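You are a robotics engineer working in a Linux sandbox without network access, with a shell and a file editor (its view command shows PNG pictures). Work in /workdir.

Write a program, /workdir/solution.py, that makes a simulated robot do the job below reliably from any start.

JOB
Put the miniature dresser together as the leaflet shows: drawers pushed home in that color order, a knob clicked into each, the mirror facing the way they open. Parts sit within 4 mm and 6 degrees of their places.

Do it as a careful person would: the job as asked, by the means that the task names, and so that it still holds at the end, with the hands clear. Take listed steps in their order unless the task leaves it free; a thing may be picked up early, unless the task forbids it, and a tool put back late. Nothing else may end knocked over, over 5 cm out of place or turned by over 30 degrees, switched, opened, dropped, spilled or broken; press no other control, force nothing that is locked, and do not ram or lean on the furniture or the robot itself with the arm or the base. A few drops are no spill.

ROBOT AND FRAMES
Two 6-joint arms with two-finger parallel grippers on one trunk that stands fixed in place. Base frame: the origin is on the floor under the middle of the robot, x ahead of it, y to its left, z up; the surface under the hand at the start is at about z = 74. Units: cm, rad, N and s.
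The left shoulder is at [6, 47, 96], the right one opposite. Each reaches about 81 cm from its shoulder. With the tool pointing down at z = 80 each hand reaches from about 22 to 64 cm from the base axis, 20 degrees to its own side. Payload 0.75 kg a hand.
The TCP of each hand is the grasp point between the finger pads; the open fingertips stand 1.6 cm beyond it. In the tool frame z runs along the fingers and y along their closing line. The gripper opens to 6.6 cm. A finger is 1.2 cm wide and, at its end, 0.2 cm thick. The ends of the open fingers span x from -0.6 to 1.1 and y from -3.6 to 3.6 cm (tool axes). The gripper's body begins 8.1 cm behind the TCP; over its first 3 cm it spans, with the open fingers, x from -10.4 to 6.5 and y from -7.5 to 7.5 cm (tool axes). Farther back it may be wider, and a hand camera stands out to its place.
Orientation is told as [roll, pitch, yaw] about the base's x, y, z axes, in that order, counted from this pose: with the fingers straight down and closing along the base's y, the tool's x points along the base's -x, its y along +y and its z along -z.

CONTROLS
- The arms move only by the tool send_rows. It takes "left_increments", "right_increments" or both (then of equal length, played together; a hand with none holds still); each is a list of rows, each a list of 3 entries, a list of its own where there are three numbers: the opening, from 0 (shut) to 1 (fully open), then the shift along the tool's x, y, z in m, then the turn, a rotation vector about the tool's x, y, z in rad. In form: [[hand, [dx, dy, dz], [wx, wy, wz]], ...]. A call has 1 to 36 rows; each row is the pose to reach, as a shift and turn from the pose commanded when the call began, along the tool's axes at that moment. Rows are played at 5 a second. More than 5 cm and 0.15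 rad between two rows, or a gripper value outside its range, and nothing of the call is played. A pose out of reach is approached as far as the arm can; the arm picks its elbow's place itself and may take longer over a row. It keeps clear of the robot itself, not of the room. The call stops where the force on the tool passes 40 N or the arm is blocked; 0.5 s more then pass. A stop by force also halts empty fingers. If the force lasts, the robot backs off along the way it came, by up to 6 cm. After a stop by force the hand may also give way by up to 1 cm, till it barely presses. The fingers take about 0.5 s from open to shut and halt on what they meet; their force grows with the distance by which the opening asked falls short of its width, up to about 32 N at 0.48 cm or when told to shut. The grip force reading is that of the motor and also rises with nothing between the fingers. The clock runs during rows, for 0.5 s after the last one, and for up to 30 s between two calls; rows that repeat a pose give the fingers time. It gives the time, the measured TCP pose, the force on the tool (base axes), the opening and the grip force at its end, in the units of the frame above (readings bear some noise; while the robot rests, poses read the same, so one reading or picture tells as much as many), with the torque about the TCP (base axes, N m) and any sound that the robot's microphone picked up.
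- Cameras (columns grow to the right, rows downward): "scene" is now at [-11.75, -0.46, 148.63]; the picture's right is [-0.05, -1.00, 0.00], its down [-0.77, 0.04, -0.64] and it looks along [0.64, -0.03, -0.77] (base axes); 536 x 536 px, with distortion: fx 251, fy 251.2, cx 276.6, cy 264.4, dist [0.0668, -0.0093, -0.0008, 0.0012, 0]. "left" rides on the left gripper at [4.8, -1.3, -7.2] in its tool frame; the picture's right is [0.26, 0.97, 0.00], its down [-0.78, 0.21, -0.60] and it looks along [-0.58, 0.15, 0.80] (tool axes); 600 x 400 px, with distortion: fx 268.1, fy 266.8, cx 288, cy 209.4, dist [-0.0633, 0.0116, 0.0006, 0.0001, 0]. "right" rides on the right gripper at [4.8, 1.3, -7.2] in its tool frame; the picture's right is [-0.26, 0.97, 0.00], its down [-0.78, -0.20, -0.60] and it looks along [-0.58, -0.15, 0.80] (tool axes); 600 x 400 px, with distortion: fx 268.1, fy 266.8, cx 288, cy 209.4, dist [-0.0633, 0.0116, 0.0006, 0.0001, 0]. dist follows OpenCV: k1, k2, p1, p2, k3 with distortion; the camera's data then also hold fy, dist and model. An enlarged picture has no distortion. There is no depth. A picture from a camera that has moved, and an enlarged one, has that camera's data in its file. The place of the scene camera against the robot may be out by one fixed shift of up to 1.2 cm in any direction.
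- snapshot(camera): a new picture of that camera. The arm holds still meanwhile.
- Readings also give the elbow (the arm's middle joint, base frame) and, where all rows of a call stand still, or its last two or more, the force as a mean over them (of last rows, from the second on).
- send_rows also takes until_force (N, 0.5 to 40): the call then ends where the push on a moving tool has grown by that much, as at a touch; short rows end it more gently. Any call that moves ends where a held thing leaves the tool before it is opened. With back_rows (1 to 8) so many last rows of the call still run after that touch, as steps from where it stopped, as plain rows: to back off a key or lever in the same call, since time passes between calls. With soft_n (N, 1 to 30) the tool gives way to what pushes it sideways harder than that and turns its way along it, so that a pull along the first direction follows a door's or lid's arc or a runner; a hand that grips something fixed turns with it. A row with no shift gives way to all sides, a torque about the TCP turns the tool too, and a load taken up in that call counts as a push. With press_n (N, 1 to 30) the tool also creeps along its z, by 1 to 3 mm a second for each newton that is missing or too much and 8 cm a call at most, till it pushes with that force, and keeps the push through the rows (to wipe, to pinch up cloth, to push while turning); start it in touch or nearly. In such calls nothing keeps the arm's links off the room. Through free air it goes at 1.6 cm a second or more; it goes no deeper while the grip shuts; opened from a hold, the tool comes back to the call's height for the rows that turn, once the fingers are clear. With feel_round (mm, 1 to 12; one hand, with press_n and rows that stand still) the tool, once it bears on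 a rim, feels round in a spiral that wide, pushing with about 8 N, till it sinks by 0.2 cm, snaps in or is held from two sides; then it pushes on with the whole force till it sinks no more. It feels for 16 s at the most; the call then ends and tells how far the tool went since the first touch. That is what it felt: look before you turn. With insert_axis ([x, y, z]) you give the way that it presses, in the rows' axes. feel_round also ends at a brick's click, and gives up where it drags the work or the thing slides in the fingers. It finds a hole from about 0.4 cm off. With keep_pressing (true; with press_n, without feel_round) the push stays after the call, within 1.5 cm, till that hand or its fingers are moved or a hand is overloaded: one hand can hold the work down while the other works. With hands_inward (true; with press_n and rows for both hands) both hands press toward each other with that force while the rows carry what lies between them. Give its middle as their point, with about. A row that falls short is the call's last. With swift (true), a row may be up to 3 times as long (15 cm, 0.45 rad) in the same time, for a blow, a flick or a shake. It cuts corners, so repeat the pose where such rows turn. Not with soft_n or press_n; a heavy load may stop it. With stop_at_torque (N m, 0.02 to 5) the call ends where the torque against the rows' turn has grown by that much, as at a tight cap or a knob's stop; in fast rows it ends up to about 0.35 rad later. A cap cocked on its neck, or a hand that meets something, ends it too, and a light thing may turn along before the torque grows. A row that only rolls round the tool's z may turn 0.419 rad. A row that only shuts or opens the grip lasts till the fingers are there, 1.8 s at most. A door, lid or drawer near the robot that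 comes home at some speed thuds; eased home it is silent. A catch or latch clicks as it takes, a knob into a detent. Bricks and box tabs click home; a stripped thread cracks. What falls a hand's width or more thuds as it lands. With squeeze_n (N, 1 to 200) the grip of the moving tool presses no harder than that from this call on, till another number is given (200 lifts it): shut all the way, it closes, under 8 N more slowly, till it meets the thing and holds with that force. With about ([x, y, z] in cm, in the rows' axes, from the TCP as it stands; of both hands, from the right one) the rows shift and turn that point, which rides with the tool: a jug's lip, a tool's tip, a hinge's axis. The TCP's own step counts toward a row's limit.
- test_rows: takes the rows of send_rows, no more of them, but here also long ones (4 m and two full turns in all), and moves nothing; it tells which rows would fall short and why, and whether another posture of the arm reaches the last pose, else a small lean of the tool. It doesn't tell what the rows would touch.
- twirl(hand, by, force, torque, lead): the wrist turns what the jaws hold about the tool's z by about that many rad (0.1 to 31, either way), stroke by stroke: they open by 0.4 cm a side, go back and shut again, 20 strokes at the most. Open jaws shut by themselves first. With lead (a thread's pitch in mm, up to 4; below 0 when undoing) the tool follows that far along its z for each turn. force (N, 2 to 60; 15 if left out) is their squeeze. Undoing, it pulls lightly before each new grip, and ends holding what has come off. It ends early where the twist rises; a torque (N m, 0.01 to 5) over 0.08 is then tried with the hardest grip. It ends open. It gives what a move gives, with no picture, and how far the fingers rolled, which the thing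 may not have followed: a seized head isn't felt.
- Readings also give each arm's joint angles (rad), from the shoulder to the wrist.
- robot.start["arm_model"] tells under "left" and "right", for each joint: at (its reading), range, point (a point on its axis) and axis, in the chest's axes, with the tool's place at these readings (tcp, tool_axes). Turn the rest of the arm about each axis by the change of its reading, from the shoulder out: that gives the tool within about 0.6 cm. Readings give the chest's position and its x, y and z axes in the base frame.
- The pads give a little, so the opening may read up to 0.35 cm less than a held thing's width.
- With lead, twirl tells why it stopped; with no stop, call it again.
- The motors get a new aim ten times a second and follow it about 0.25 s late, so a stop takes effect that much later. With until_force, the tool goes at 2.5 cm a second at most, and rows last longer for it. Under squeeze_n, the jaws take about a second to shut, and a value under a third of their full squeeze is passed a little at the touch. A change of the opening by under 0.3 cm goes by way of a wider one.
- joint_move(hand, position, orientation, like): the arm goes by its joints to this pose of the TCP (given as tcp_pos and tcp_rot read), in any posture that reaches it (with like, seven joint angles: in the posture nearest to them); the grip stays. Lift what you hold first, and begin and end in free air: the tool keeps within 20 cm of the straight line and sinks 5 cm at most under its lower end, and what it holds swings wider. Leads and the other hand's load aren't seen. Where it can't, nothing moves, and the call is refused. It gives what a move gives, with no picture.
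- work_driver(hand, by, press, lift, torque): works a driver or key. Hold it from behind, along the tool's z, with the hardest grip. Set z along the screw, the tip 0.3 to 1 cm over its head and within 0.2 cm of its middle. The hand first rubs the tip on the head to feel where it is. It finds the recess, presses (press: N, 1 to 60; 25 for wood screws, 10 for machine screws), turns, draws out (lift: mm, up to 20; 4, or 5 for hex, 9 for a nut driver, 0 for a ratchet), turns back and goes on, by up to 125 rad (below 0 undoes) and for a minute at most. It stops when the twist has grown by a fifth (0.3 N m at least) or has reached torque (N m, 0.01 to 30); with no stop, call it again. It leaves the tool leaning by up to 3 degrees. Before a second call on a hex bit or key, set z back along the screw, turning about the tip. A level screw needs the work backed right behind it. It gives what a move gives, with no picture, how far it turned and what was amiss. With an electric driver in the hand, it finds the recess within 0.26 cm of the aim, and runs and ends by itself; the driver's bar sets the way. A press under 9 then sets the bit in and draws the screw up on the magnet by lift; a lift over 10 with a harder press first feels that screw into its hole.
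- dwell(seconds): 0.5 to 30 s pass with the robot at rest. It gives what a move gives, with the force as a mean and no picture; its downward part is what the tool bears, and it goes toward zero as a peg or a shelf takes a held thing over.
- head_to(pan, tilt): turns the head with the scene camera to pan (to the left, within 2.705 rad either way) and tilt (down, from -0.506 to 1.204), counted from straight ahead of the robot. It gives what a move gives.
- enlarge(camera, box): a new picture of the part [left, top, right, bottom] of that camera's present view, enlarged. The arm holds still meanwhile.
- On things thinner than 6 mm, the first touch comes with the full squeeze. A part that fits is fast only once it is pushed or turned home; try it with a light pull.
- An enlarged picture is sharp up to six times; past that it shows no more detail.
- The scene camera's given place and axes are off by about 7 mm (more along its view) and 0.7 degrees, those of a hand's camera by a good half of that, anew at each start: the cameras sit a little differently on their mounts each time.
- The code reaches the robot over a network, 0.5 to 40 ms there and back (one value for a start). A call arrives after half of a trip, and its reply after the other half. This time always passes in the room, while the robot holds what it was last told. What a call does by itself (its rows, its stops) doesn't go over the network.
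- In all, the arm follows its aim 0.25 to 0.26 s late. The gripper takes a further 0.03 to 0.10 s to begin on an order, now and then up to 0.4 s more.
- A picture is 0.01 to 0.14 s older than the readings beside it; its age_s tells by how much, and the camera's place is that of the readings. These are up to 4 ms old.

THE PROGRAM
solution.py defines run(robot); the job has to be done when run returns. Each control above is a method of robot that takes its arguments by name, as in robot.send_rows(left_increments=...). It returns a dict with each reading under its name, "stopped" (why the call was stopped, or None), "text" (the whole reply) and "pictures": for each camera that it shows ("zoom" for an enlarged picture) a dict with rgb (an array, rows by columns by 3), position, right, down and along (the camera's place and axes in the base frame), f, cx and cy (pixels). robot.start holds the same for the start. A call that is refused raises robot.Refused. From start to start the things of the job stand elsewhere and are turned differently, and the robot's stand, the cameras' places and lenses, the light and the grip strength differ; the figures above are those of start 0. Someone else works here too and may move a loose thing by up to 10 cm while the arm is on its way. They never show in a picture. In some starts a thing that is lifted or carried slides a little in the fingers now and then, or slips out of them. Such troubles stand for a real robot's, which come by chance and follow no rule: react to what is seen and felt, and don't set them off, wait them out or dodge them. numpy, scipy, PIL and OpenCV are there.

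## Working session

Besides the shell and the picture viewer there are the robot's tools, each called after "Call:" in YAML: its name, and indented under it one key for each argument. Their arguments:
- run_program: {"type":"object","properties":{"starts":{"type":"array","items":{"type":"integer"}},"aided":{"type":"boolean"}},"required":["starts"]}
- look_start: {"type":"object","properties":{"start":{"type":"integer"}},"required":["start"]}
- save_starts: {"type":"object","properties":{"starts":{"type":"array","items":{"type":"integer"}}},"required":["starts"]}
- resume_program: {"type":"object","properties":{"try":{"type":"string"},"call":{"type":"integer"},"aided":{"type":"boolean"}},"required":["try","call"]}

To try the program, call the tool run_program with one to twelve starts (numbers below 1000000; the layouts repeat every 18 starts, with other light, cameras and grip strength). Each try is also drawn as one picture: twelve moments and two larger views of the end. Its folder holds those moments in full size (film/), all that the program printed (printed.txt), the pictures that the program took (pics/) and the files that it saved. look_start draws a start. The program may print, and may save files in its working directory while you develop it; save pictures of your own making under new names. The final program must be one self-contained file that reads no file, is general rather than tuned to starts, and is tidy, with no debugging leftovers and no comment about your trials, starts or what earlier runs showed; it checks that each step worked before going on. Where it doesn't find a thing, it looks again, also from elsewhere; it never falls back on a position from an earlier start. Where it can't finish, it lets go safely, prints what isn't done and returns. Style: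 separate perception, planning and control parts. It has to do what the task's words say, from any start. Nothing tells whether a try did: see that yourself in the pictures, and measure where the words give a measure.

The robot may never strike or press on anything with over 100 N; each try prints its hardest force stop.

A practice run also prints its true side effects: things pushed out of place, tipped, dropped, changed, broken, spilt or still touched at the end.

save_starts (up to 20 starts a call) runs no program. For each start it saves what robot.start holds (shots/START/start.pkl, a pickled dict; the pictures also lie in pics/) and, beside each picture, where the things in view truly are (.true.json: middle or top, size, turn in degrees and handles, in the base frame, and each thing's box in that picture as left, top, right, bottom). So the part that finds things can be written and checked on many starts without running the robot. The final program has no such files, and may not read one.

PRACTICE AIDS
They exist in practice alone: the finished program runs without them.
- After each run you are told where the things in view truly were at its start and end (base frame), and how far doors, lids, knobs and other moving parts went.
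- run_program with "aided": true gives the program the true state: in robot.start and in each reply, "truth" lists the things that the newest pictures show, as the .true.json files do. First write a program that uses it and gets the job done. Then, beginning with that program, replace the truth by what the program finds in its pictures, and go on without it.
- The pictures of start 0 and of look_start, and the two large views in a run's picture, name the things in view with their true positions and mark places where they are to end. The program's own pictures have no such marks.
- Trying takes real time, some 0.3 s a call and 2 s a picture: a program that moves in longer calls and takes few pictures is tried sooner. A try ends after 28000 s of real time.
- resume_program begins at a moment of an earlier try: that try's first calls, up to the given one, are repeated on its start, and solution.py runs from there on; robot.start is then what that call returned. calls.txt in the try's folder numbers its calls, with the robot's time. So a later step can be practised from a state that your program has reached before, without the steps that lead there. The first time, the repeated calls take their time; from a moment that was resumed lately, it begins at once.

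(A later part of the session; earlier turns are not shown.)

```bash
cd /workdir; cat src/d_finding.py
```

```text
# ======================================================================================
# Perception: colours, and finding the parts
# ======================================================================================

class Palette:
    """Tells how much a colour looks like a material, with the bench top as the white balance."""

    BENCH_RGB = np.array([170.0, 152.0, 105.0])
    # For each material: (log brightness, log red/green, log green/blue) from dark to bright, and the two spreads.
    TONES = {
        BENCH: ([(4.3, 0.14, 0.42), (4.9, 0.11, 0.35), (5.15, 0.10, 0.33)], (0.025, 0.04)),
        MAHOGANY: ([(2.6, 0.7, 0.4), (3.4, 0.62, 0.59), (4.0, 0.48, 0.44), (4.55, 0.38, 0.3)], (0.06, 0.11)),
        OAK: ([(3.1, 0.4, 0.72), (4.0, 0.34, 0.79), (4.8, 0.22, 0.54), (5.1, 0.19, 0.5)], (0.035, 0.07)),
        COPPER: ([(3.5, 0.75, 0.96), (3.9, 0.66, 0.88), (4.45, 0.49, 0.57), (5.2, 0.39, 0.44)], (0.045, 0.08)),
        CREAM: ([(4.2, 0.08, 0.31), (5.4, 0.03, 0.21), (5.7, 0.02, 0.16)], (0.025, 0.04)),
        GREEN: ([(3.3, -0.26, 0.46), (4.3, -0.22, 0.42), (5.4, -0.2, 0.27)], (0.035, 0.06)),
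        TEAL: ([(2.7, -0.75, 0.1), (3.8, -1.0, 0.14), (5.0, -0.82, 0.05)], (0.14, 0.06)),
        BLUE: ([(2.5, -0.2, -0.3), (3.4, -0.44, -0.39), (4.8, -0.45, -0.36)], (0.06, 0.06)),
        ROBOT: ([(2.3, 0.0, 0.07), (4.3, 0.0, 0.07)], (0.07, 0.1)),
        HOLE: ([(2.2, 0.4, 0.15), (3.9, 0.2, 0.3)], (0.5, 0.5)),
        GLASS: ([(4.3, 0.08, 0.32), (5.2, 0.0, 0.18)], (0.06, 0.1)),
        BRASS: ([(3.3, 0.4, 0.8), (5.3, 0.3, 0.6)], (0.2, 0.3)),
        UNKNOWN: ([(2.0, 0.0, 0.0), (6.0, 0.0, 0.0)], (9.0, 9.0)),
    }
    LEVELS = np.arange(2.0, 6.0, 0.05)

    def __init__(self, bench_rgb):
        self.gain = (self.BENCH_RGB / bench_rgb).astype(np.float32)
        self.table = np.zeros((len(self.TONES), len(self.LEVELS), 5), np.float32)
        for material, (knots, spreads) in self.TONES.items():
            levels, reds, greens = np.array(knots).T
            grain = 1.5 / np.exp(self.LEVELS)
            beyond = (self.LEVELS - np.clip(self.LEVELS, levels[0], levels[-1])) / 0.15
            self.table[material] = np.c_[np.interp(self.LEVELS, levels, reds), np.interp(self.LEVELS, levels, greens),
                                         np.hypot(spreads[0], grain), np.hypot(spreads[1], grain), beyond ** 2]

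    def likeness(self, colours, material, tolerance=1.0):
        logs = np.log(colours * self.gain + 8)
        level = np.clip((logs.mean(-1) - self.LEVELS[0]) / 0.05, 0, len(self.LEVELS) - 1).astype(int)
        red, green, red_spread, green_spread, beyond = np.moveaxis(self.table[material, level], -1, 0)
        miss = ((logs[..., 0] - logs[..., 1] - red) / red_spread) ** 2 + ((logs[..., 1] - logs[..., 2] - green) / green_spread) ** 2
        clipped = colours.max(-1) > 246
        miss = np.where(clipped, miss / 6, miss) + np.where(clipped & (material == CREAM), 0, beyond)
        return np.exp(-0.25 * np.maximum(miss / tolerance ** 2 - 2, 0))

    @classmethod
    def of_bench(cls, colours):
        """The palette for a set of colours of which the bench top makes up the largest part."""
        logs = np.log(colours + 8) @ np.array([[1, -1, 0], [0, 1, -1], [0.1, 0.1, 0.1]]).T
        logs, colours = (values[(logs[:, 0] > -0.05) & (logs[:, 1] > 0.1)] for values in (logs, colours))
        if len(logs) < 40:
            return None
        near = np.linalg.norm(logs[::len(logs) // 200 + 1, None] - logs, axis=2) < 0.06
        return cls(np.median(colours[near[near.sum(1).argmax()]], 0))


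def pixel_grid(low, high, step):
    return np.stack(np.meshgrid(np.arange(low[0], high[0], step), np.arange(low[1], high[1], step)), -1).astype(float)


def stitch(pictures):
    """One wide picture from enlarged pictures of the same camera."""
    f = pictures[0]["f"]
    corners = np.array([(np.array([(0, 0), p["rgb"].shape[1::-1]]) - (p["cx"], p["cy"])) * f / p["f"] for p in pictures])
    low, high = np.ceil([corners[:, 0, 0].min(), corners[:, 0, 1].max()]), np.floor([corners[:, 1, 0].max(), corners[:, 1, 1].min()])
    width, height = (high - low).astype(int)
    nearest = np.abs(np.arange(width)[:, None] + low[0] - corners[:, :, 0].mean(1)).argmin(1)
    rgb = np.zeros((height, width, 3), np.uint8)
    for k, p in enumerate(pictures):
        scale = p["f"] / f
        warp = np.c_[np.eye(2) * scale, (low + 0.5) * scale + (p["cx"] - 0.5, p["cy"] - 0.5)]
        tile = cv2.warpAffine(np.asarray(p["rgb"]), warp, (width, height), flags=cv2.INTER_CUBIC | cv2.WARP_INVERSE_MAP, borderMode=cv2.BORDER_REPLICATE)
        rgb[:, nearest == k] = tile[:, nearest == k]
    return {"rgb": rgb, "f": f, "cx": -low[0], "cy": -low[1]}


def resting(shape, up, yaw, spot, level=TABLE):
    """The pose of a shape that rests with its own direction `up` upward and its middle over the spot."""
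    rotation = turn(Z * yaw) @ frame(up, X if abs(up[0]) < 0.5 else Y)[:3, :3].T
    middle = rotation @ shape.centre
    return pose(rotation, (spot[0] - middle[0], spot[1] - middle[1], level - (shape.hull @ rotation[2]).min()))


def holder_places(holder):
    return [holder.world @ shift(x, y, HOLDER_HEIGHT) for x, y in HOLDER_HOLES]


def sliding(node, shifts, yaw, slack=0.02):
    """The freedom of a thing that rests on the bench."""
    return Freedom(node, (shifts, shifts, slack), (5 * slack, 5 * slack, yaw))


def coverage(view, body, scenery):
    """How well the colours suit a body's visible faces, and what share of the body is in sight."""
    pixels, depths = view.project(apply(body.world, body.shape.hull))
    if depths.min() < 1:
        pixels = np.array([(0, 0), view.size])
    low, high = pixels.min(0), pixels.max(0)
    grid = pixel_grid(low, high, max(1.0, math.sqrt(np.prod(high - low) / 500))).reshape(-1, 2)
    eye, rays = view.camera.world[:3, 3], view.rays(grid)
    distance, owner, material, _ = cast(eye, rays, [body])
    whole = (owner == 0).sum()
    shown = np.flatnonzero((owner == 0) & view.inside(grid))
    shown = shown[cast(eye, rays[shown], [other for other in scenery if other is not body])[0] > distance[shown] - 0.05]
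    if len(shown) < 8:
        return 0.0, 0.0
    return float(view.palette.likeness(view.sample(grid[shown, None])[:, 0], material[shown], 1.4).mean()), len(shown) / whole


def quality(fit, body):
    """From 0 to 1: how well edges and colours bear a fitted body out, in the views that show enough of it."""
    scores, weights = [], []
    for view in fit.views:
        (edges, strokes), (colours, shown) = fit.match(body, view), coverage(view, body, fit.scenery)
        if strokes > 2.5 and shown > 0.12:
            scores.append(edges * (0.45 + 0.55 * colours))
            weights.append(strokes * shown)
    return float(np.average(scores, weights=weights)) if scores else None


class Search:
    """Looks in one view for parts whose place is not known, among the things that are."""

    FAIR, SURE = 0.62, 0.72

    def __init__(self, view, scenery):
        self.view, self.scenery = view, scenery

    def seeds(self, shape, count, near=None, reach=None):
        """Pixels with much of a shape's colour that no known thing accounts for, on the bench or near a point."""
        view, stride = self.view, 3
        grid = pixel_grid((0, 0), view.size // stride, 1) * stride + (stride - 1) / 2
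        evidence = np.max([view.material_map(stride, paint) for paint in shape.paints], 0)
        evidence = evidence * (1 - view.material_map(stride, BENCH) * (view.small(stride).max(2) < 246))
        spots = view.on_level(grid.reshape(-1, 2), TABLE + min(shape.radius / 2, 7))
        allowed = (spots[:, 0] > 14) & (spots[:, 0] < 70) & (np.abs(spots[:, 1]) < 62)
        if near is not None:
            allowed &= np.linalg.norm(spots[:, :2] - near[:2], axis=1) < reach + shape.radius
        evidence = evidence * (allowed.reshape(evidence.shape) & (evidence > 0.2))
        ids, eye = np.flatnonzero(evidence), view.camera.world[:3, 3]
        expected = cast(eye, view.rays(grid.reshape(-1, 2)[ids]), self.scenery)[2]
        suits = view.palette.likeness(view.small(stride).reshape(-1, 3)[ids], expected, 1.4)
        evidence.flat[ids] *= np.where(np.isin(expected, (UNKNOWN, BENCH)), 1, 1 - suits)
        if not evidence.any():
            return
        size = shape.radius * view.f / np.median(np.linalg.norm(spots[evidence.ravel() > 0] - eye, axis=1)) / stride
        density = cv2.GaussianBlur(evidence, (0, 0), 0.45 * size)
        if shape.radius < 3:
            density -= cv2.GaussianBlur(evidence, (0, 0), 1.6 * size)
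        for _ in range(count):
            row, column = np.unravel_index(density.argmax(), density.shape)
            if density[row, column] < 0.04:
                return
            yield grid[row, column]
            cv2.circle(density, (int(column), int(row)), int(0.9 * size) + 1, 0, -1)

    def levels(self, shape, seed):
        """The heights that a shape seen at this pixel may rest on."""
        eye = self.view.camera.world[:3, 3]
        rays = self.view.rays(seed + np.array([(0, 0), (0, 0.4), (0, -0.4)]) * shape.radius * self.view.f / (eye[2] - TABLE))
        distance, owner, _, normal = cast(eye, rays, self.scenery)
        levels = {TABLE}
        for k in np.flatnonzero((normal[:, 2] > 0.95) & (owner >= 0)):
            support = self.scenery[owner[k]].shape
            if support.pieces[0].material not in (ROBOT, UNKNOWN, BENCH) and support.radius > 0.6 * shape.radius:
                levels.add(round(eye[2] + rays[k, 2] * distance[k], 1))
        return sorted(levels)

    def poses(self, shape, seed, stances):
        """Every resting pose that puts the shape's middle on this pixel, and a knob's places in the holder."""
        for (up, period), level in itertools.product(stances, self.levels(shape, seed)):
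            height = apply(resting(shape, up, 0, (0, 0), level), shape.centre)[2]
            spot = self.view.on_level(seed, height)[0]
            for yaw in range(0, max(period, 1), 15 if shape.radius > 3 else 30):
                yield resting(shape, up, math.radians(yaw), spot, level)
        for holder in (body for body in self.scenery if shape is KNOB and body.shape is HOLDER):
            for place in holder_places(holder):
                if norm(self.view.on_level(seed, place[2, 3] + 1)[0] - place[:3, 3]) < 2.5:
                    yield place

    def plausible(self, part):
        """A factor for a fitted pose: lower where it overlaps another thing, higher in a hole of the holder."""
        others = [body for body in self.scenery if body.shape.pieces[0].material != ROBOT]
        for holder in (body for body in others if part.shape is KNOB and body.shape is HOLDER):
            if part.world[2, 2] > 0.9 and min(norm(place[:3, 3] - part.world[:3, 3]) for place in holder_places(holder)) < 0.3:
                return 1.1
        depth = Obstacles(others).distance(apply(part.world, np.vstack([part.shape.hull, part.shape.centre]))).min()
        return 1.0 if depth > -0.3 else 0.8

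    def best(self, part, poses, riders=(), fits=6, extra=()):
        """Sweep the view from each pose, fit the likeliest ones, leave the part at the best and give its quality."""
        view, bodies, trials = self.view, [part, *riders], []
        scenery = self.scenery + bodies
        for candidate in poses:
            part.put(candidate)
            size = part.shape.radius * view.f / norm(part.middle - view.camera.world[:3, 3])
            outlines = [o for o in (Outline(view, body, scenery, 70) for body in bodies) if len(o.edge) > 3]
            for score, step in sweep(outlines, 0.6 * size + 4, int(np.clip(size / 20, 1, 4)), 2) if outlines else ():
                pixel = view.project(part.middle)[0] + step
                trials.append((score, shift(*(view.on_level(pixel, part.middle[2])[0] - part.middle)) @ candidate, size))
        best = (0.0, part.world)
        for _, candidate, size in sorted(trials, key=lambda trial: -trial[0])[:fits]:
            part.put(candidate)
            reach = int(np.clip(size / 7, 4, 18))
            fit = Fit([view], bodies, [sliding(part, 0.12 * part.shape.radius, 9), *extra], scenery).run((reach, max(4, reach // 2)))
            score = np.mean([quality(fit, body) or 0.0 for body in bodies]) * self.plausible(part)
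            best = max(best, (score, part.world), key=lambda entry: entry[0])
            fit.set(0 * fit.values)
        part.put(best[1])
        return best[0]

    def find(self, part, near=None, reach=None, unusual=False, tries=4):
        """Put the part where the view shows it best; the quality of that, or 0 if it is not to be seen."""
        shape, best = part.shape, (0.0, part.world)
        stances = shape.stances if unusual else shape.stances[:shape.usual]
        for seed in self.seeds(shape, tries, near, reach):
            score = self.best(part, self.poses(shape, seed, stances), fits=5 + len(stances))
            best = max(best, (score, part.world), key=lambda entry: entry[0])
            if score > self.SURE:
                break
        part.put(best[1])
        return best[0]


class Scene:
    """What is known of the things on the bench. Only the things listed in `known` have a place."""

    CELLS = np.stack(np.meshgrid(np.arange(12.5, 68), np.arange(-59.5, 60), indexing="ij"), -1)

    def __init__(self):
        self.bench, self.sill, self.rack, self.holder, self.carcass, self.top, self.mirror = (
            Frame(np.eye(4), None, shape) for shape in (WORKTOP, SILL, RACK, HOLDER, CARCASS, TOP, MIRROR))
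        self.shelves = [Frame(np.eye(4), None, SHELF) for _ in GROOVES]
        self.drawers = [Frame(np.eye(4), None, shape) for shape in DRAWERS]
        self.knobs = [Frame(np.eye(4), None, KNOB) for _ in DRAWERS]
        self.parts = [*self.drawers, self.carcass, self.top, self.holder, *self.shelves, self.mirror, *self.knobs]
        self.known = [self.bench]
        self.bare = np.zeros(self.CELLS.shape[:2], bool)

    def loose(self):
        """The known things that neither a hand nor the carcass holds."""
        return [part for part in self.parts if part in self.known and part.parent is None]

    def family(self, part):
        return [body for body in self.known if body.under(part)]

    def anchors(self):
        return [body for body in self.known if body not in (self.bench, self.sill)]

    def forget(self, part):
        """The part is not where it was thought to be. What was fitted into it is kept with it."""
        part.attach(None)
        self.known = [body for body in self.known if not body.under(part)]

    def remember(self, part):
        self.known += [body for body in self.parts if body.under(part) and body not in self.known]

    def find_rack(self, view, robot):
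        """The rack with the shelves and the mirror in it; it also gives a first measure of the camera's place."""
        upright = spin(Z, -np.pi / 2)
        riders = [self.mirror, *self.shelves]
        for rider, x in zip(riders, RACK_SLOTS):
            rider.parent = self.rack
            rider.local = shift(x, 0, 0.25) @ upright if rider is self.mirror else shift(x, 0, 0.2 + DEPTH / 2) @ upright @ spin(X, -np.pi / 2)
        search = Search(view, self.known + robot)
        for yaws, seed in itertools.product(((0,), range(0, 360, 15)), list(search.seeds(RACK, 5))):
            poses = [resting(RACK, Z, math.radians(yaw), view.on_level(seed, TABLE + 3)[0]) for yaw in yaws]
            if search.best(self.rack, poses, riders, 4, [Freedom(view.camera, 1, 0.7)]) > Search.FAIR:
                self.known += [self.rack, *riders, self.sill]
                self.adjust(view, robot, (14, 7))
                return True
        return False

    def adjust(self, view, robot, reaches=()):
        """Fit the scene camera's place and all resting things together."""
        bodies = self.anchors()
        freedoms = [Freedom(view.camera, 1, 0.7)] + [sliding(body, 1, 2) for body in bodies if body.parent is None]
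        Fit([view], bodies, freedoms, self.known + robot).run(reaches).polish()
        self.sill.put(shift(self.rack.middle[0] + SILL_BEHIND_RACK, self.rack.middle[1], TABLE))

    def check(self, view, robot):
        """Follow the loose parts that have shifted a little, and forget those that the view shows to be gone."""
        for part in self.loose():
            scenery, bodies = self.known + robot, self.family(part)
            if coverage(view, part, [body for body in scenery if not body.under(part)])[1] < 0.3:
                continue
            fit = Fit([view], bodies, [sliding(part, 0.3, 2, 0.03)], scenery).solve()
            score = quality(fit, part)
            if score is None or score < Search.FAIR - 0.1:
                fit.set(0 * fit.values)
                if score is not None:
                    self.forget(part)

    def search(self, view, robot, parts=None, unusual=False):
        """Look for the missing parts; those in front first, as they hide the others."""
        for needed in (Search.SURE, Search.FAIR):
            hopeless = set()
            for part in parts or self.parts:
                if part not in self.known and part.parent is None and part.shape not in hopeless:
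                    before = part.world
                    if Search(view, self.known + robot).find(part, unusual=unusual) > needed:
                        self.remember(part)
                    else:
                        part.put(before)
                        hopeless.add(part.shape)

    def map_bench(self, view, robot):
        """Note where bare bench is to be seen, and where it bears a part that can be taken away."""
        points = np.insert(self.CELLS, 2, TABLE, -1).reshape(-1, 3)
        pixels, eye = view.project(points)[0], view.camera.world[:3, 3]
        shown = view.inside(pixels) & (cast(eye, unit(points - eye), self.known + robot)[2] == BENCH)
        bare = view.palette.likeness(view.sample(pixels[:, None])[:, 0], BENCH, 2.5) > 0.4
        covered = Obstacles([part for part in self.loose() if part is not self.holder]).distance(points + 0.5 * Z) < 2.5
        self.bare |= ((shown & bare) | covered).reshape(self.bare.shape)

    def room_at(self, points):
        """How far these points are, in plan, from anything that is not known to be bare bench."""
        room = cv2.distanceTransform(np.pad(self.bare, 1).astype(np.uint8), cv2.DIST_L2, 5) - 0.5
        cells = np.clip(np.rint(points[..., :2] - self.CELLS[0, 0]).astype(int) + 1, 0, np.array(room.shape) - 1)
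        return room[cells[..., 0], cells[..., 1]]
```

```bash
cd /workdir; cat src/e_planning.py
```

```text
# ======================================================================================
# Planning: free space, grips and moves
# ======================================================================================

CLUTTER_HEIGHT = 7.5
BACK_OFF = 4.5
CHASSIS = Frame(np.eye(4), None, Shape("chassis", [block((-20, 11.5), (-70, 70), (40, 83), ROBOT)]))
MOUNT_TIPS = np.array([(-10.6, y, z) for y in (-2.6, 2.6) for z in (-16, -10)] + [(0, y, -11.2) for y in (-7.7, 7.7)])


def hand_balls(width):
    """The hand as balls (x, y, z, radius) in the tool frame; the fingers are points along their edges."""
    sections = np.vstack([(1.55, -0.35, 1.0, 0.0, 0.25), FINGER_SECTIONS[1:]])[::-1]
    balls = []
    for z in (1.55, 0.8, 0.0, -1.0, -2.0, -3.2, -4.6, -6.2):
        low, high, inner, outer = (np.interp(z, sections[:, 0], sections[:, k]) for k in range(1, 5))
        balls += [(x, side * (width / 2 + y), z, 0) for side in (-1, 1)
                  for x, y in ((low, inner), (high, inner), (low, outer), (high, outer), ((low + high) / 2, outer))]
    balls += [(0, y, -10, 2.3) for y in (-6, -4, 4, 6)] + [(x, y, -10, 2.3) for x in (-1.5, 1.5) for y in (-2, 0, 2)]
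    balls += [(0, 0, z, 4.2) for z in (-13.5, -17, -20)]
    balls += [(x, y, z, 2.5) for x, z in ((-5.5, -12.5), (-8.6, -11.8), (-8.6, -14.2), (4.7, -9)) for y in (-1.2, 1.2)]
    return np.array(balls, float)


def arm_balls(model, postures, carried):
    """Centres (..., n, 3) and radii of the balls that ride on the tool, followed by those of the forearm."""
    elbow, wrist, tool, _ = model.links(postures)
    riding = np.einsum("...ij,nj->...ni", tool[..., :3, :3], carried[:, :3]) + tool[..., None, :3, 3]
    forearm = elbow[..., None, :] + np.linspace(0, 0.87, 8)[:, None] * (wrist - elbow)[..., None, :]
    return np.concatenate([riding, forearm], -2), np.r_[carried[:, 3], np.full(8, 4.0)]


def skin(bodies, spacing=2.4):
    """Points all over the boxes of some bodies."""
    points = []
    for body in bodies:
        for low, high in body.shape.boxes:
            counts = np.ceil((high - low) / spacing).astype(int) + 1
            grid = np.stack(np.meshgrid(*(np.linspace(a, b, n) for a, b, n in zip(low, high, counts))), -1).reshape(-1, 3)
            points.append(apply(body.world, grid[((grid == low) | (grid == high)).any(1)]))
    points = np.vstack(points)
    return points[np.unique(np.rint(points / (0.3 * spacing)), axis=0, return_index=True)[1]]


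def strain(model, postures):
    """A cost that is near 0 for easy postures, rises toward the joints' limits and is infinite beyond them."""
    margin = np.minimum(postures - JOINT_LOW, JOINT_HIGH - postures)
    elbow, wrist, tool, _ = model.links(postures)
    tips = np.einsum("...ij,nj->...ni", tool[..., :3, :3], MOUNT_TIPS) + (tool[..., :3, 3] - wrist)[..., None, :]
    back = unit(elbow - wrist)[..., None, :]
    apart = np.linalg.norm(tips - back * np.maximum((tips * back).sum(-1, keepdims=True), 0), axis=-1).min(-1)
    cost = 2 * np.exp(-np.maximum(margin, 0) / (0.1, 0.1, 0.2, 0.1, 0.15, 0.1)).sum(-1) + np.exp(-np.maximum(apart - 4, 0))
    return np.where((margin > 0).all(-1) & (apart > 4), cost, np.inf)


class Space:
    """The room that one arm has among some bodies and the other arm, with a finger opening and perhaps a load."""

    def __init__(self, model, bodies, width, other=None, load=None):
        self.model, self.other = model, other
        self.obstacles = Obstacles([*bodies, CHASSIS])
        self.carried = hand_balls(width)
        if load is not None:
            self.carried = np.vstack([self.carried, np.insert(load, 3, 0, 1)])

    def clearance(self, postures):
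        centres, radii = arm_balls(self.model, postures, self.carried)
        nearest = (self.obstacles.distance(centres) - radii).min(-1)
        if self.other is not None:
            for centre, radius in zip(*self.other):
                if np.linalg.norm(np.clip(centre, centres.min((0, 1)), centres.max((0, 1))) - centre) < 14:
                    nearest = np.minimum(nearest, (np.linalg.norm(centres - centre, axis=-1) - radii).min(-1) - radius - 1)
        return nearest

    def dense(self, corners, step=3.0, turn_step=0.115):
        """Postures along straight joint moves through the corners, near enough together to be rows."""
        path = [corners[0]]
        for start, end in zip(corners, corners[1:]):
            shares = np.linspace(0, 1, 25)
            tools = self.model.tool(start + shares[:, None] * (end - start))
            cosines = (np.einsum("nij,nij->n", tools[1:, :3, :3], tools[:-1, :3, :3]) - 1) / 2
            lengths = np.maximum(np.linalg.norm(np.diff(tools[:, :3, 3], axis=0), axis=1) / step, np.arccos(np.clip(cosines, -1, 1)) / turn_step)
            lengths = np.r_[0, np.cumsum(np.maximum(lengths, np.abs(end - start).max() / 24 / 0.2) + 1e-6)]
            marks = np.linspace(0, lengths[-1], math.ceil(lengths[-1]) + 1)[1:]
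            path += list(start + np.interp(marks, lengths, shares)[:, None] * (end - start))

    def free(self, path, ends, margin):
        """Whether a path keeps the margin, and stays above low clutter, except as it leaves and nears its ends."""
        if not np.isfinite(strain(self.model, path[1:])).all():
            return False
        tools = self.model.tool(path)
        away = [np.linalg.norm(tools[:, :3, 3] - tools[k, :3, 3], axis=1) for k in (0, -1)]
        aside = np.min([np.linalg.norm(tools[:, :2, 3] - tools[k, :2, 3], axis=1) for k in (0, -1)], 0)
        lowest = (tools[:, 2, :3] @ self.carried[:, :3].T - self.carried[:, 3]).min(1) + tools[:, 2, 3]
        if ((lowest < TABLE + CLUTTER_HEIGHT) & (aside > 4)).any():
            return False
        needed = np.minimum(margin, np.minimum(*(end - 0.2 + 0.15 * distance for end, distance in zip(ends, away))))
        return all((self.clearance(path[k::3]) >= needed[k::3]).all() for k in range(min(3, len(path))))

    def raised(self, posture):
        """Postures above and behind this one."""
        tool = self.model.tool(posture)
        inward = unit((self.model.shoulder - tool[:3, 3]) * (1, 1, 0))
        steps = [Z * 5, Z * 10, Z * 16, -tool[:3, 2] * 6, -tool[:3, 2] * 12, Z * 10 + inward * 4, Z * 18 + inward * 8, Z * 26 + inward * 12]
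        postures, reached = self.model.solve(np.array([shift(*step) @ tool for step in steps]))
        return [q for q in postures[reached] if np.abs(q - posture).max() < 1.2]

    def route(self, start, goal):
        """A free path of postures from start to goal, or None."""
        ends = self.clearance(np.array([start, goal]))
        options = [[q for q in (start, a, b, goal) if q is not None]
                   for a in [None, *self.raised(start)] for b in [None, *self.raised(goal)]]
        random = np.random.default_rng(0)
        for corners in [options[k] for k in random.integers(len(options), size=160)]:
            middle = (corners[1] + corners[-2]) / 2 + random.normal((0, -0.3, 0, 0, 0, 0), (0.3, 0.25, 0.3, 0.4, 0.4, 0.4))
            options.append(corners[:len(corners) // 2] + [middle] + corners[len(corners) // 2:])
        options.sort(key=lambda corners: np.linalg.norm(np.diff(corners, axis=0) * (1, 1, 1, 0.4, 0.5, 0.3), axis=1).sum() + 0.15 * len(corners))
        for margin in (2.5, 1.3):
            for corners in options:
                path = self.dense(corners)
                if self.free(path, ends, margin):
                    return path
        return None

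    def straight(self, tools):
        """The postures for a row of tool poses, or None if the arm cannot run through them."""
        postures, reached = self.model.solve(np.array(tools))
        smooth = len(tools) < 2 or np.abs(np.diff(postures, axis=0)).max() < 0.6
        return postures if reached.all() and smooth and np.isfinite(strain(self.model, postures)).all() else None


class Grip:
    """A way to hold a part: the tool's pose in the part's frame, the width held and the opening to come with."""

    def __init__(self, tool, width, opening, cost):
        self.tool, self.width, self.opening, self.cost = tool, width, opening, cost


def pinches(spots, closing, approach, tilts, width, opening, depth=0.7, view=0.4, cost=0.0):
    """Grips at these spots, leaning about the closing line. `view` is the cost of having the camera on the lower side."""
    grips = []
    for spot, tilt, side in itertools.product(spots, np.radians(tilts), (-1, 1)):
        along = turn(closing * tilt) @ approach
        tool = frame(along, np.cross(side * closing, along))
        tool[:3, 3] = spot - tool[:3, :3] @ (PINCH[0], 0, PINCH[2] - depth)
        lower = np.sign(round(tool[:3, 0] @ approach, 3))
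        grips.append(Grip(tool, width, opening, cost + 0.8 * tilt ** 2 + 0.5 * (abs(view) + view * lower)))
    return grips


def grips_of(shape):
    """All the ways in which a part of this shape may be held, but for its symmetry."""
    some, many = range(-45, 46, 15), range(-70, 71, 10)
    if shape is SHELF:
        return pinches([(0, 1.3 - DEPTH / 2, 0)], Z, Y, range(-40, 41, 10), 0.5, 2.2)
    if shape is KNOB:
        return pinches([(0, 0, 1.15)], X, -Z, many, 1.7, 3.4, 0.5, -0.6)
    if shape is TOP:
        return pinches([(0, BOSS_Y, 1.6)], Y, -Z, range(-50, 51, 10), 2.3, 4.2, 0.4)
    if shape is MIRROR:
        return pinches([(0, 0, 6.6)], Y, -Z, many, 0.75, 2.6) + pinches([(0, 0, 4.63)], X, -Z, many, 5.8, 6.6, 0.3, cost=2)
    if shape is CARCASS:
        walls = (-5.86, 5.86)
        return (pinches([(x, FRONT + 1.5, z) for x in walls for z in BAYS[1:3]], X, Y, some, 0.88, 3.0, view=0)
                + pinches([(x, 0, CROWN - 1.5) for x in walls], X, -Z, some, 0.88, 3.0, view=0)
                + pinches([(0, BACK + 0.25, CROWN - 1.5)], Y, -Z, some, 0.5, 2.6, view=0))
    return pinches([(0, 0.55, 0)], Z, Y, range(-40, 41, 10), 4.0, 5.8, 0.5)


def twins_of(shape):
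    """The turns that leave a shape as it is."""
    if shape is SHELF:
        return np.array([np.eye(4)] + [spin(axis, np.pi) for axis in (X, Y, Z)])
    if shape is KNOB:
        return np.array([spin(Z, angle) for angle in np.arange(16) * np.pi / 8])
    return np.eye(4)[None]


class Place:
    """A pose for a part. It gets there, and away, by a vertical stroke of this length."""

    def __init__(self, world, stroke, cost=0.0):
        self.world, self.stroke, self.cost = world, stroke, cost


class Move:
    """One pick and place. The poses are those twins of the part's poses that the grip refers to."""

    def __init__(self, arm, grip, start, place, end, last):
        self.arm, self.grip, self.start, self.place, self.end, self.last = arm, grip, start, place, end, last


class MovePlanner:
    """Chooses arm and grip for bringing a part to one of some places, by way of other places if need be."""

    REGRIP = 4.0
    WEIGHT = {CARCASS: 0.4}

    def __init__(self, scene, arms, part, grips=None):
        self.part, self.arms, self.twins = part, arms, twins_of(part.shape)
        self.family = scene.family(part)
        self.others = [body for body in scene.known if body not in self.family]
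        own = Obstacles(self.family)
        self.grips = []
        for grip in grips or grips_of(part.shape):
            balls = hand_balls(grip.opening)
            if (own.distance(apply(part.world @ grip.tool, balls[:, :3])) - balls[:, 3]).min() > 0.05:
                self.grips.append(grip)
        self.tools = np.array([grip.tool for grip in self.grips])

    def postures(self, place):
        """Postures at the grip, backed off and lifted: (arm, grip, twin, 3, 6)."""
        tools = (place.world @ self.twins)[None] @ self.tools[:, None]
        stages = np.stack([tools, tools @ shift(z=-BACK_OFF), shift(z=place.stroke) @ tools], -3)
        return np.array([arm.model.solve(stages)[0] for arm in self.arms])

    def reach_costs(self, place):
        postures = self.postures(place)
        costs = np.array([strain(arm.model, q).max(-1) for arm, q in zip(self.arms, postures)])
        costs[np.ptp(postures, axis=-2).max(-1) > 1.0] = np.inf
        if self.part.shape in self.WEIGHT:
            tools, middle = place.world @ self.tools, apply(place.world, (0, 0.8, 12))
            lever = np.abs((np.cross(middle - tools[:, :3, 3], Z) * tools[:, :3, 1]).sum(1))
            costs += np.where(lever < 7, 0.02 * lever ** 2, np.inf)[:, None]
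        return costs

    def room_costs(self, place, costs):
        """The reach costs, with those of tight or blocked grips raised."""
        postures = self.postures(place)
        for a, arm in enumerate(self.arms):
            for opening in {grip.opening for grip in self.grips}:
                chosen = np.isfinite(costs[a]) & np.array([grip.opening == opening for grip in self.grips])[:, None]
                if chosen.any():
                    room = Space(arm.model, self.others, opening).clearance(postures[a][chosen].reshape(-1, 6)).reshape(-1, 3).min(1)
                    costs[a][chosen] += np.where(room > 0.08, 1.5 * np.exp(-np.maximum(room, 0) / 0.5), np.inf)
        return costs

    def moves(self, goals, stops=(), lift=3.0):
        """The first moves of the best plans, best first."""
        places = [Place(self.part.world, lift), *goals, *stops]
        full = np.array([self.reach_costs(place) for place in places])
        extra = np.array([place.cost for place in places])
        grip_costs = np.tile([grip.cost for grip in self.grips], len(self.arms))
        is_goal, checked = np.array([place in goals for place in places]), set()
        while True:
            table = full.min(-1).reshape(len(places), -1)
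            remaining, rounds = np.where(is_goal, extra, np.inf), []
            for _ in range(3 if stops else 1):
                arrival = table + remaining[:, None]
                arrival[0] = np.inf
                totals = table + arrival.min(0) + grip_costs
                rounds.append((totals.argmin(1), arrival.argmin(0)))
                remaining = np.where(is_goal, extra, totals.min(1) + self.REGRIP + extra)
            if not np.isfinite(remaining[0]):
                return
            chain = [0]
            for best_grip, best_place in reversed(rounds):
                if not is_goal[chain[-1]]:
                    chain.append(best_place[best_grip[chain[-1]]])
            if set(chain) <= checked:
                a, g = divmod(rounds[-1][0][0], len(self.grips))
                start, end = (places[k].world @ self.twins[full[k, a, g].argmin()] for k in chain[:2])
                yield Move(self.arms[a], self.grips[g], start, places[chain[1]], end, bool(is_goal[chain[1]]))
                full[chain[1], a, g] = np.inf
            for k in set(chain) - checked:
                full[k] = self.room_costs(places[k], full[k])
                checked.add(k)


def swing(space, hull, grip, start, end):
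    """Tool poses that carry the carcass low over the bench between two resting poses, never face down; or None."""
    random = np.random.default_rng(0)
    whole = turn_vector(end[:3, :3] @ start[:3, :3].T)
    turns = [whole] + [whole - 2 * np.pi * unit(whole)] * (norm(whole) > 2.2)
    first, final = (apply(matrix, CARCASS.centre)[:2] for matrix in (start, end))
    plans = [(0.3 * height + 0.1 * norm(aside) + abs(share - 0.5), vector, height, (first + final) / 2 + aside, share)
             for vector in turns for height in (2.0, 4.0, 7.0, 11.0)
             for aside, share in [(np.zeros(2), 0.5), *zip(random.normal(0, 6, (40, 2)), random.choice([0, 0.15, 0.35, 0.5, 0.65, 0.85, 1], 40))]]
    for _, vector, height, via, share in sorted(plans, key=lambda plan: plan[0]):
        keys = np.array([(*first, 0, 0), (*first, 0, height), (*via, share, height), (*final, 1, height), (*final, 1, 2.0)])
        poses = []
        for a, b in zip(keys, keys[1:]):
            count = math.ceil(max(norm(b[:2] - a[:2]) / 1.6, abs(b[3] - a[3]) / 1.0, abs(b[2] - a[2]) * norm(vector) / 0.08))
            for x, y, done, lifted in np.linspace(a, b, count + 1)[1:]:
                rotation = turn(vector * done) @ start[:3, :3]
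                middle = rotation @ CARCASS.centre
                poses.append(pose(rotation, (x - middle[0], y - middle[1], TABLE + lifted - (hull @ rotation[2]).min())))
        poses = np.array(poses)
        postures = space.straight(poses @ grip.tool)
        if postures is not None and (poses[:, 2, 1] < max(0.06, start[2, 1] + 0.01)).all():
            needed = np.minimum(1.2, space.clearance(postures[:1])[0] - 0.3 + 0.2 * np.arange(len(poses)))
            if all((space.clearance(postures[k::4]) > needed[k::4]).all() for k in range(min(4, len(poses)))):
                return poses
    return None


def viewpoints(space, mount, target, distances=(16, 21, 27)):
    """Free postures from which the hand's camera sees a point in the upper half of its picture, easiest first."""
    tools = []
    aim = turn(X * -0.25)
    for distance, rise, bearing, roll in itertools.product(distances, (45, 62, 80), range(0, 360, 30), range(0, 360, 45)):
        rise, bearing, roll = np.radians([rise, bearing, roll])
        sight = -np.array([math.cos(rise) * math.cos(bearing), math.cos(rise) * math.sin(bearing), math.sin(rise)])
        tools.append(frame(sight, np.cross(sight, Z), target - distance * sight) @ spin(Z, roll) @ pose(aim) @ inverse(mount))
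    postures = space.model.solve(np.array(tools))[0]
    costs = strain(space.model, postures) + 0.1 * np.abs(postures[:, [3, 5]]).sum(1)
    order = np.argsort(costs)[:min(240, np.isfinite(costs).sum())]
    return postures[order][space.clearance(postures[order]) > 3.0] if len(order) else postures[:0]
```

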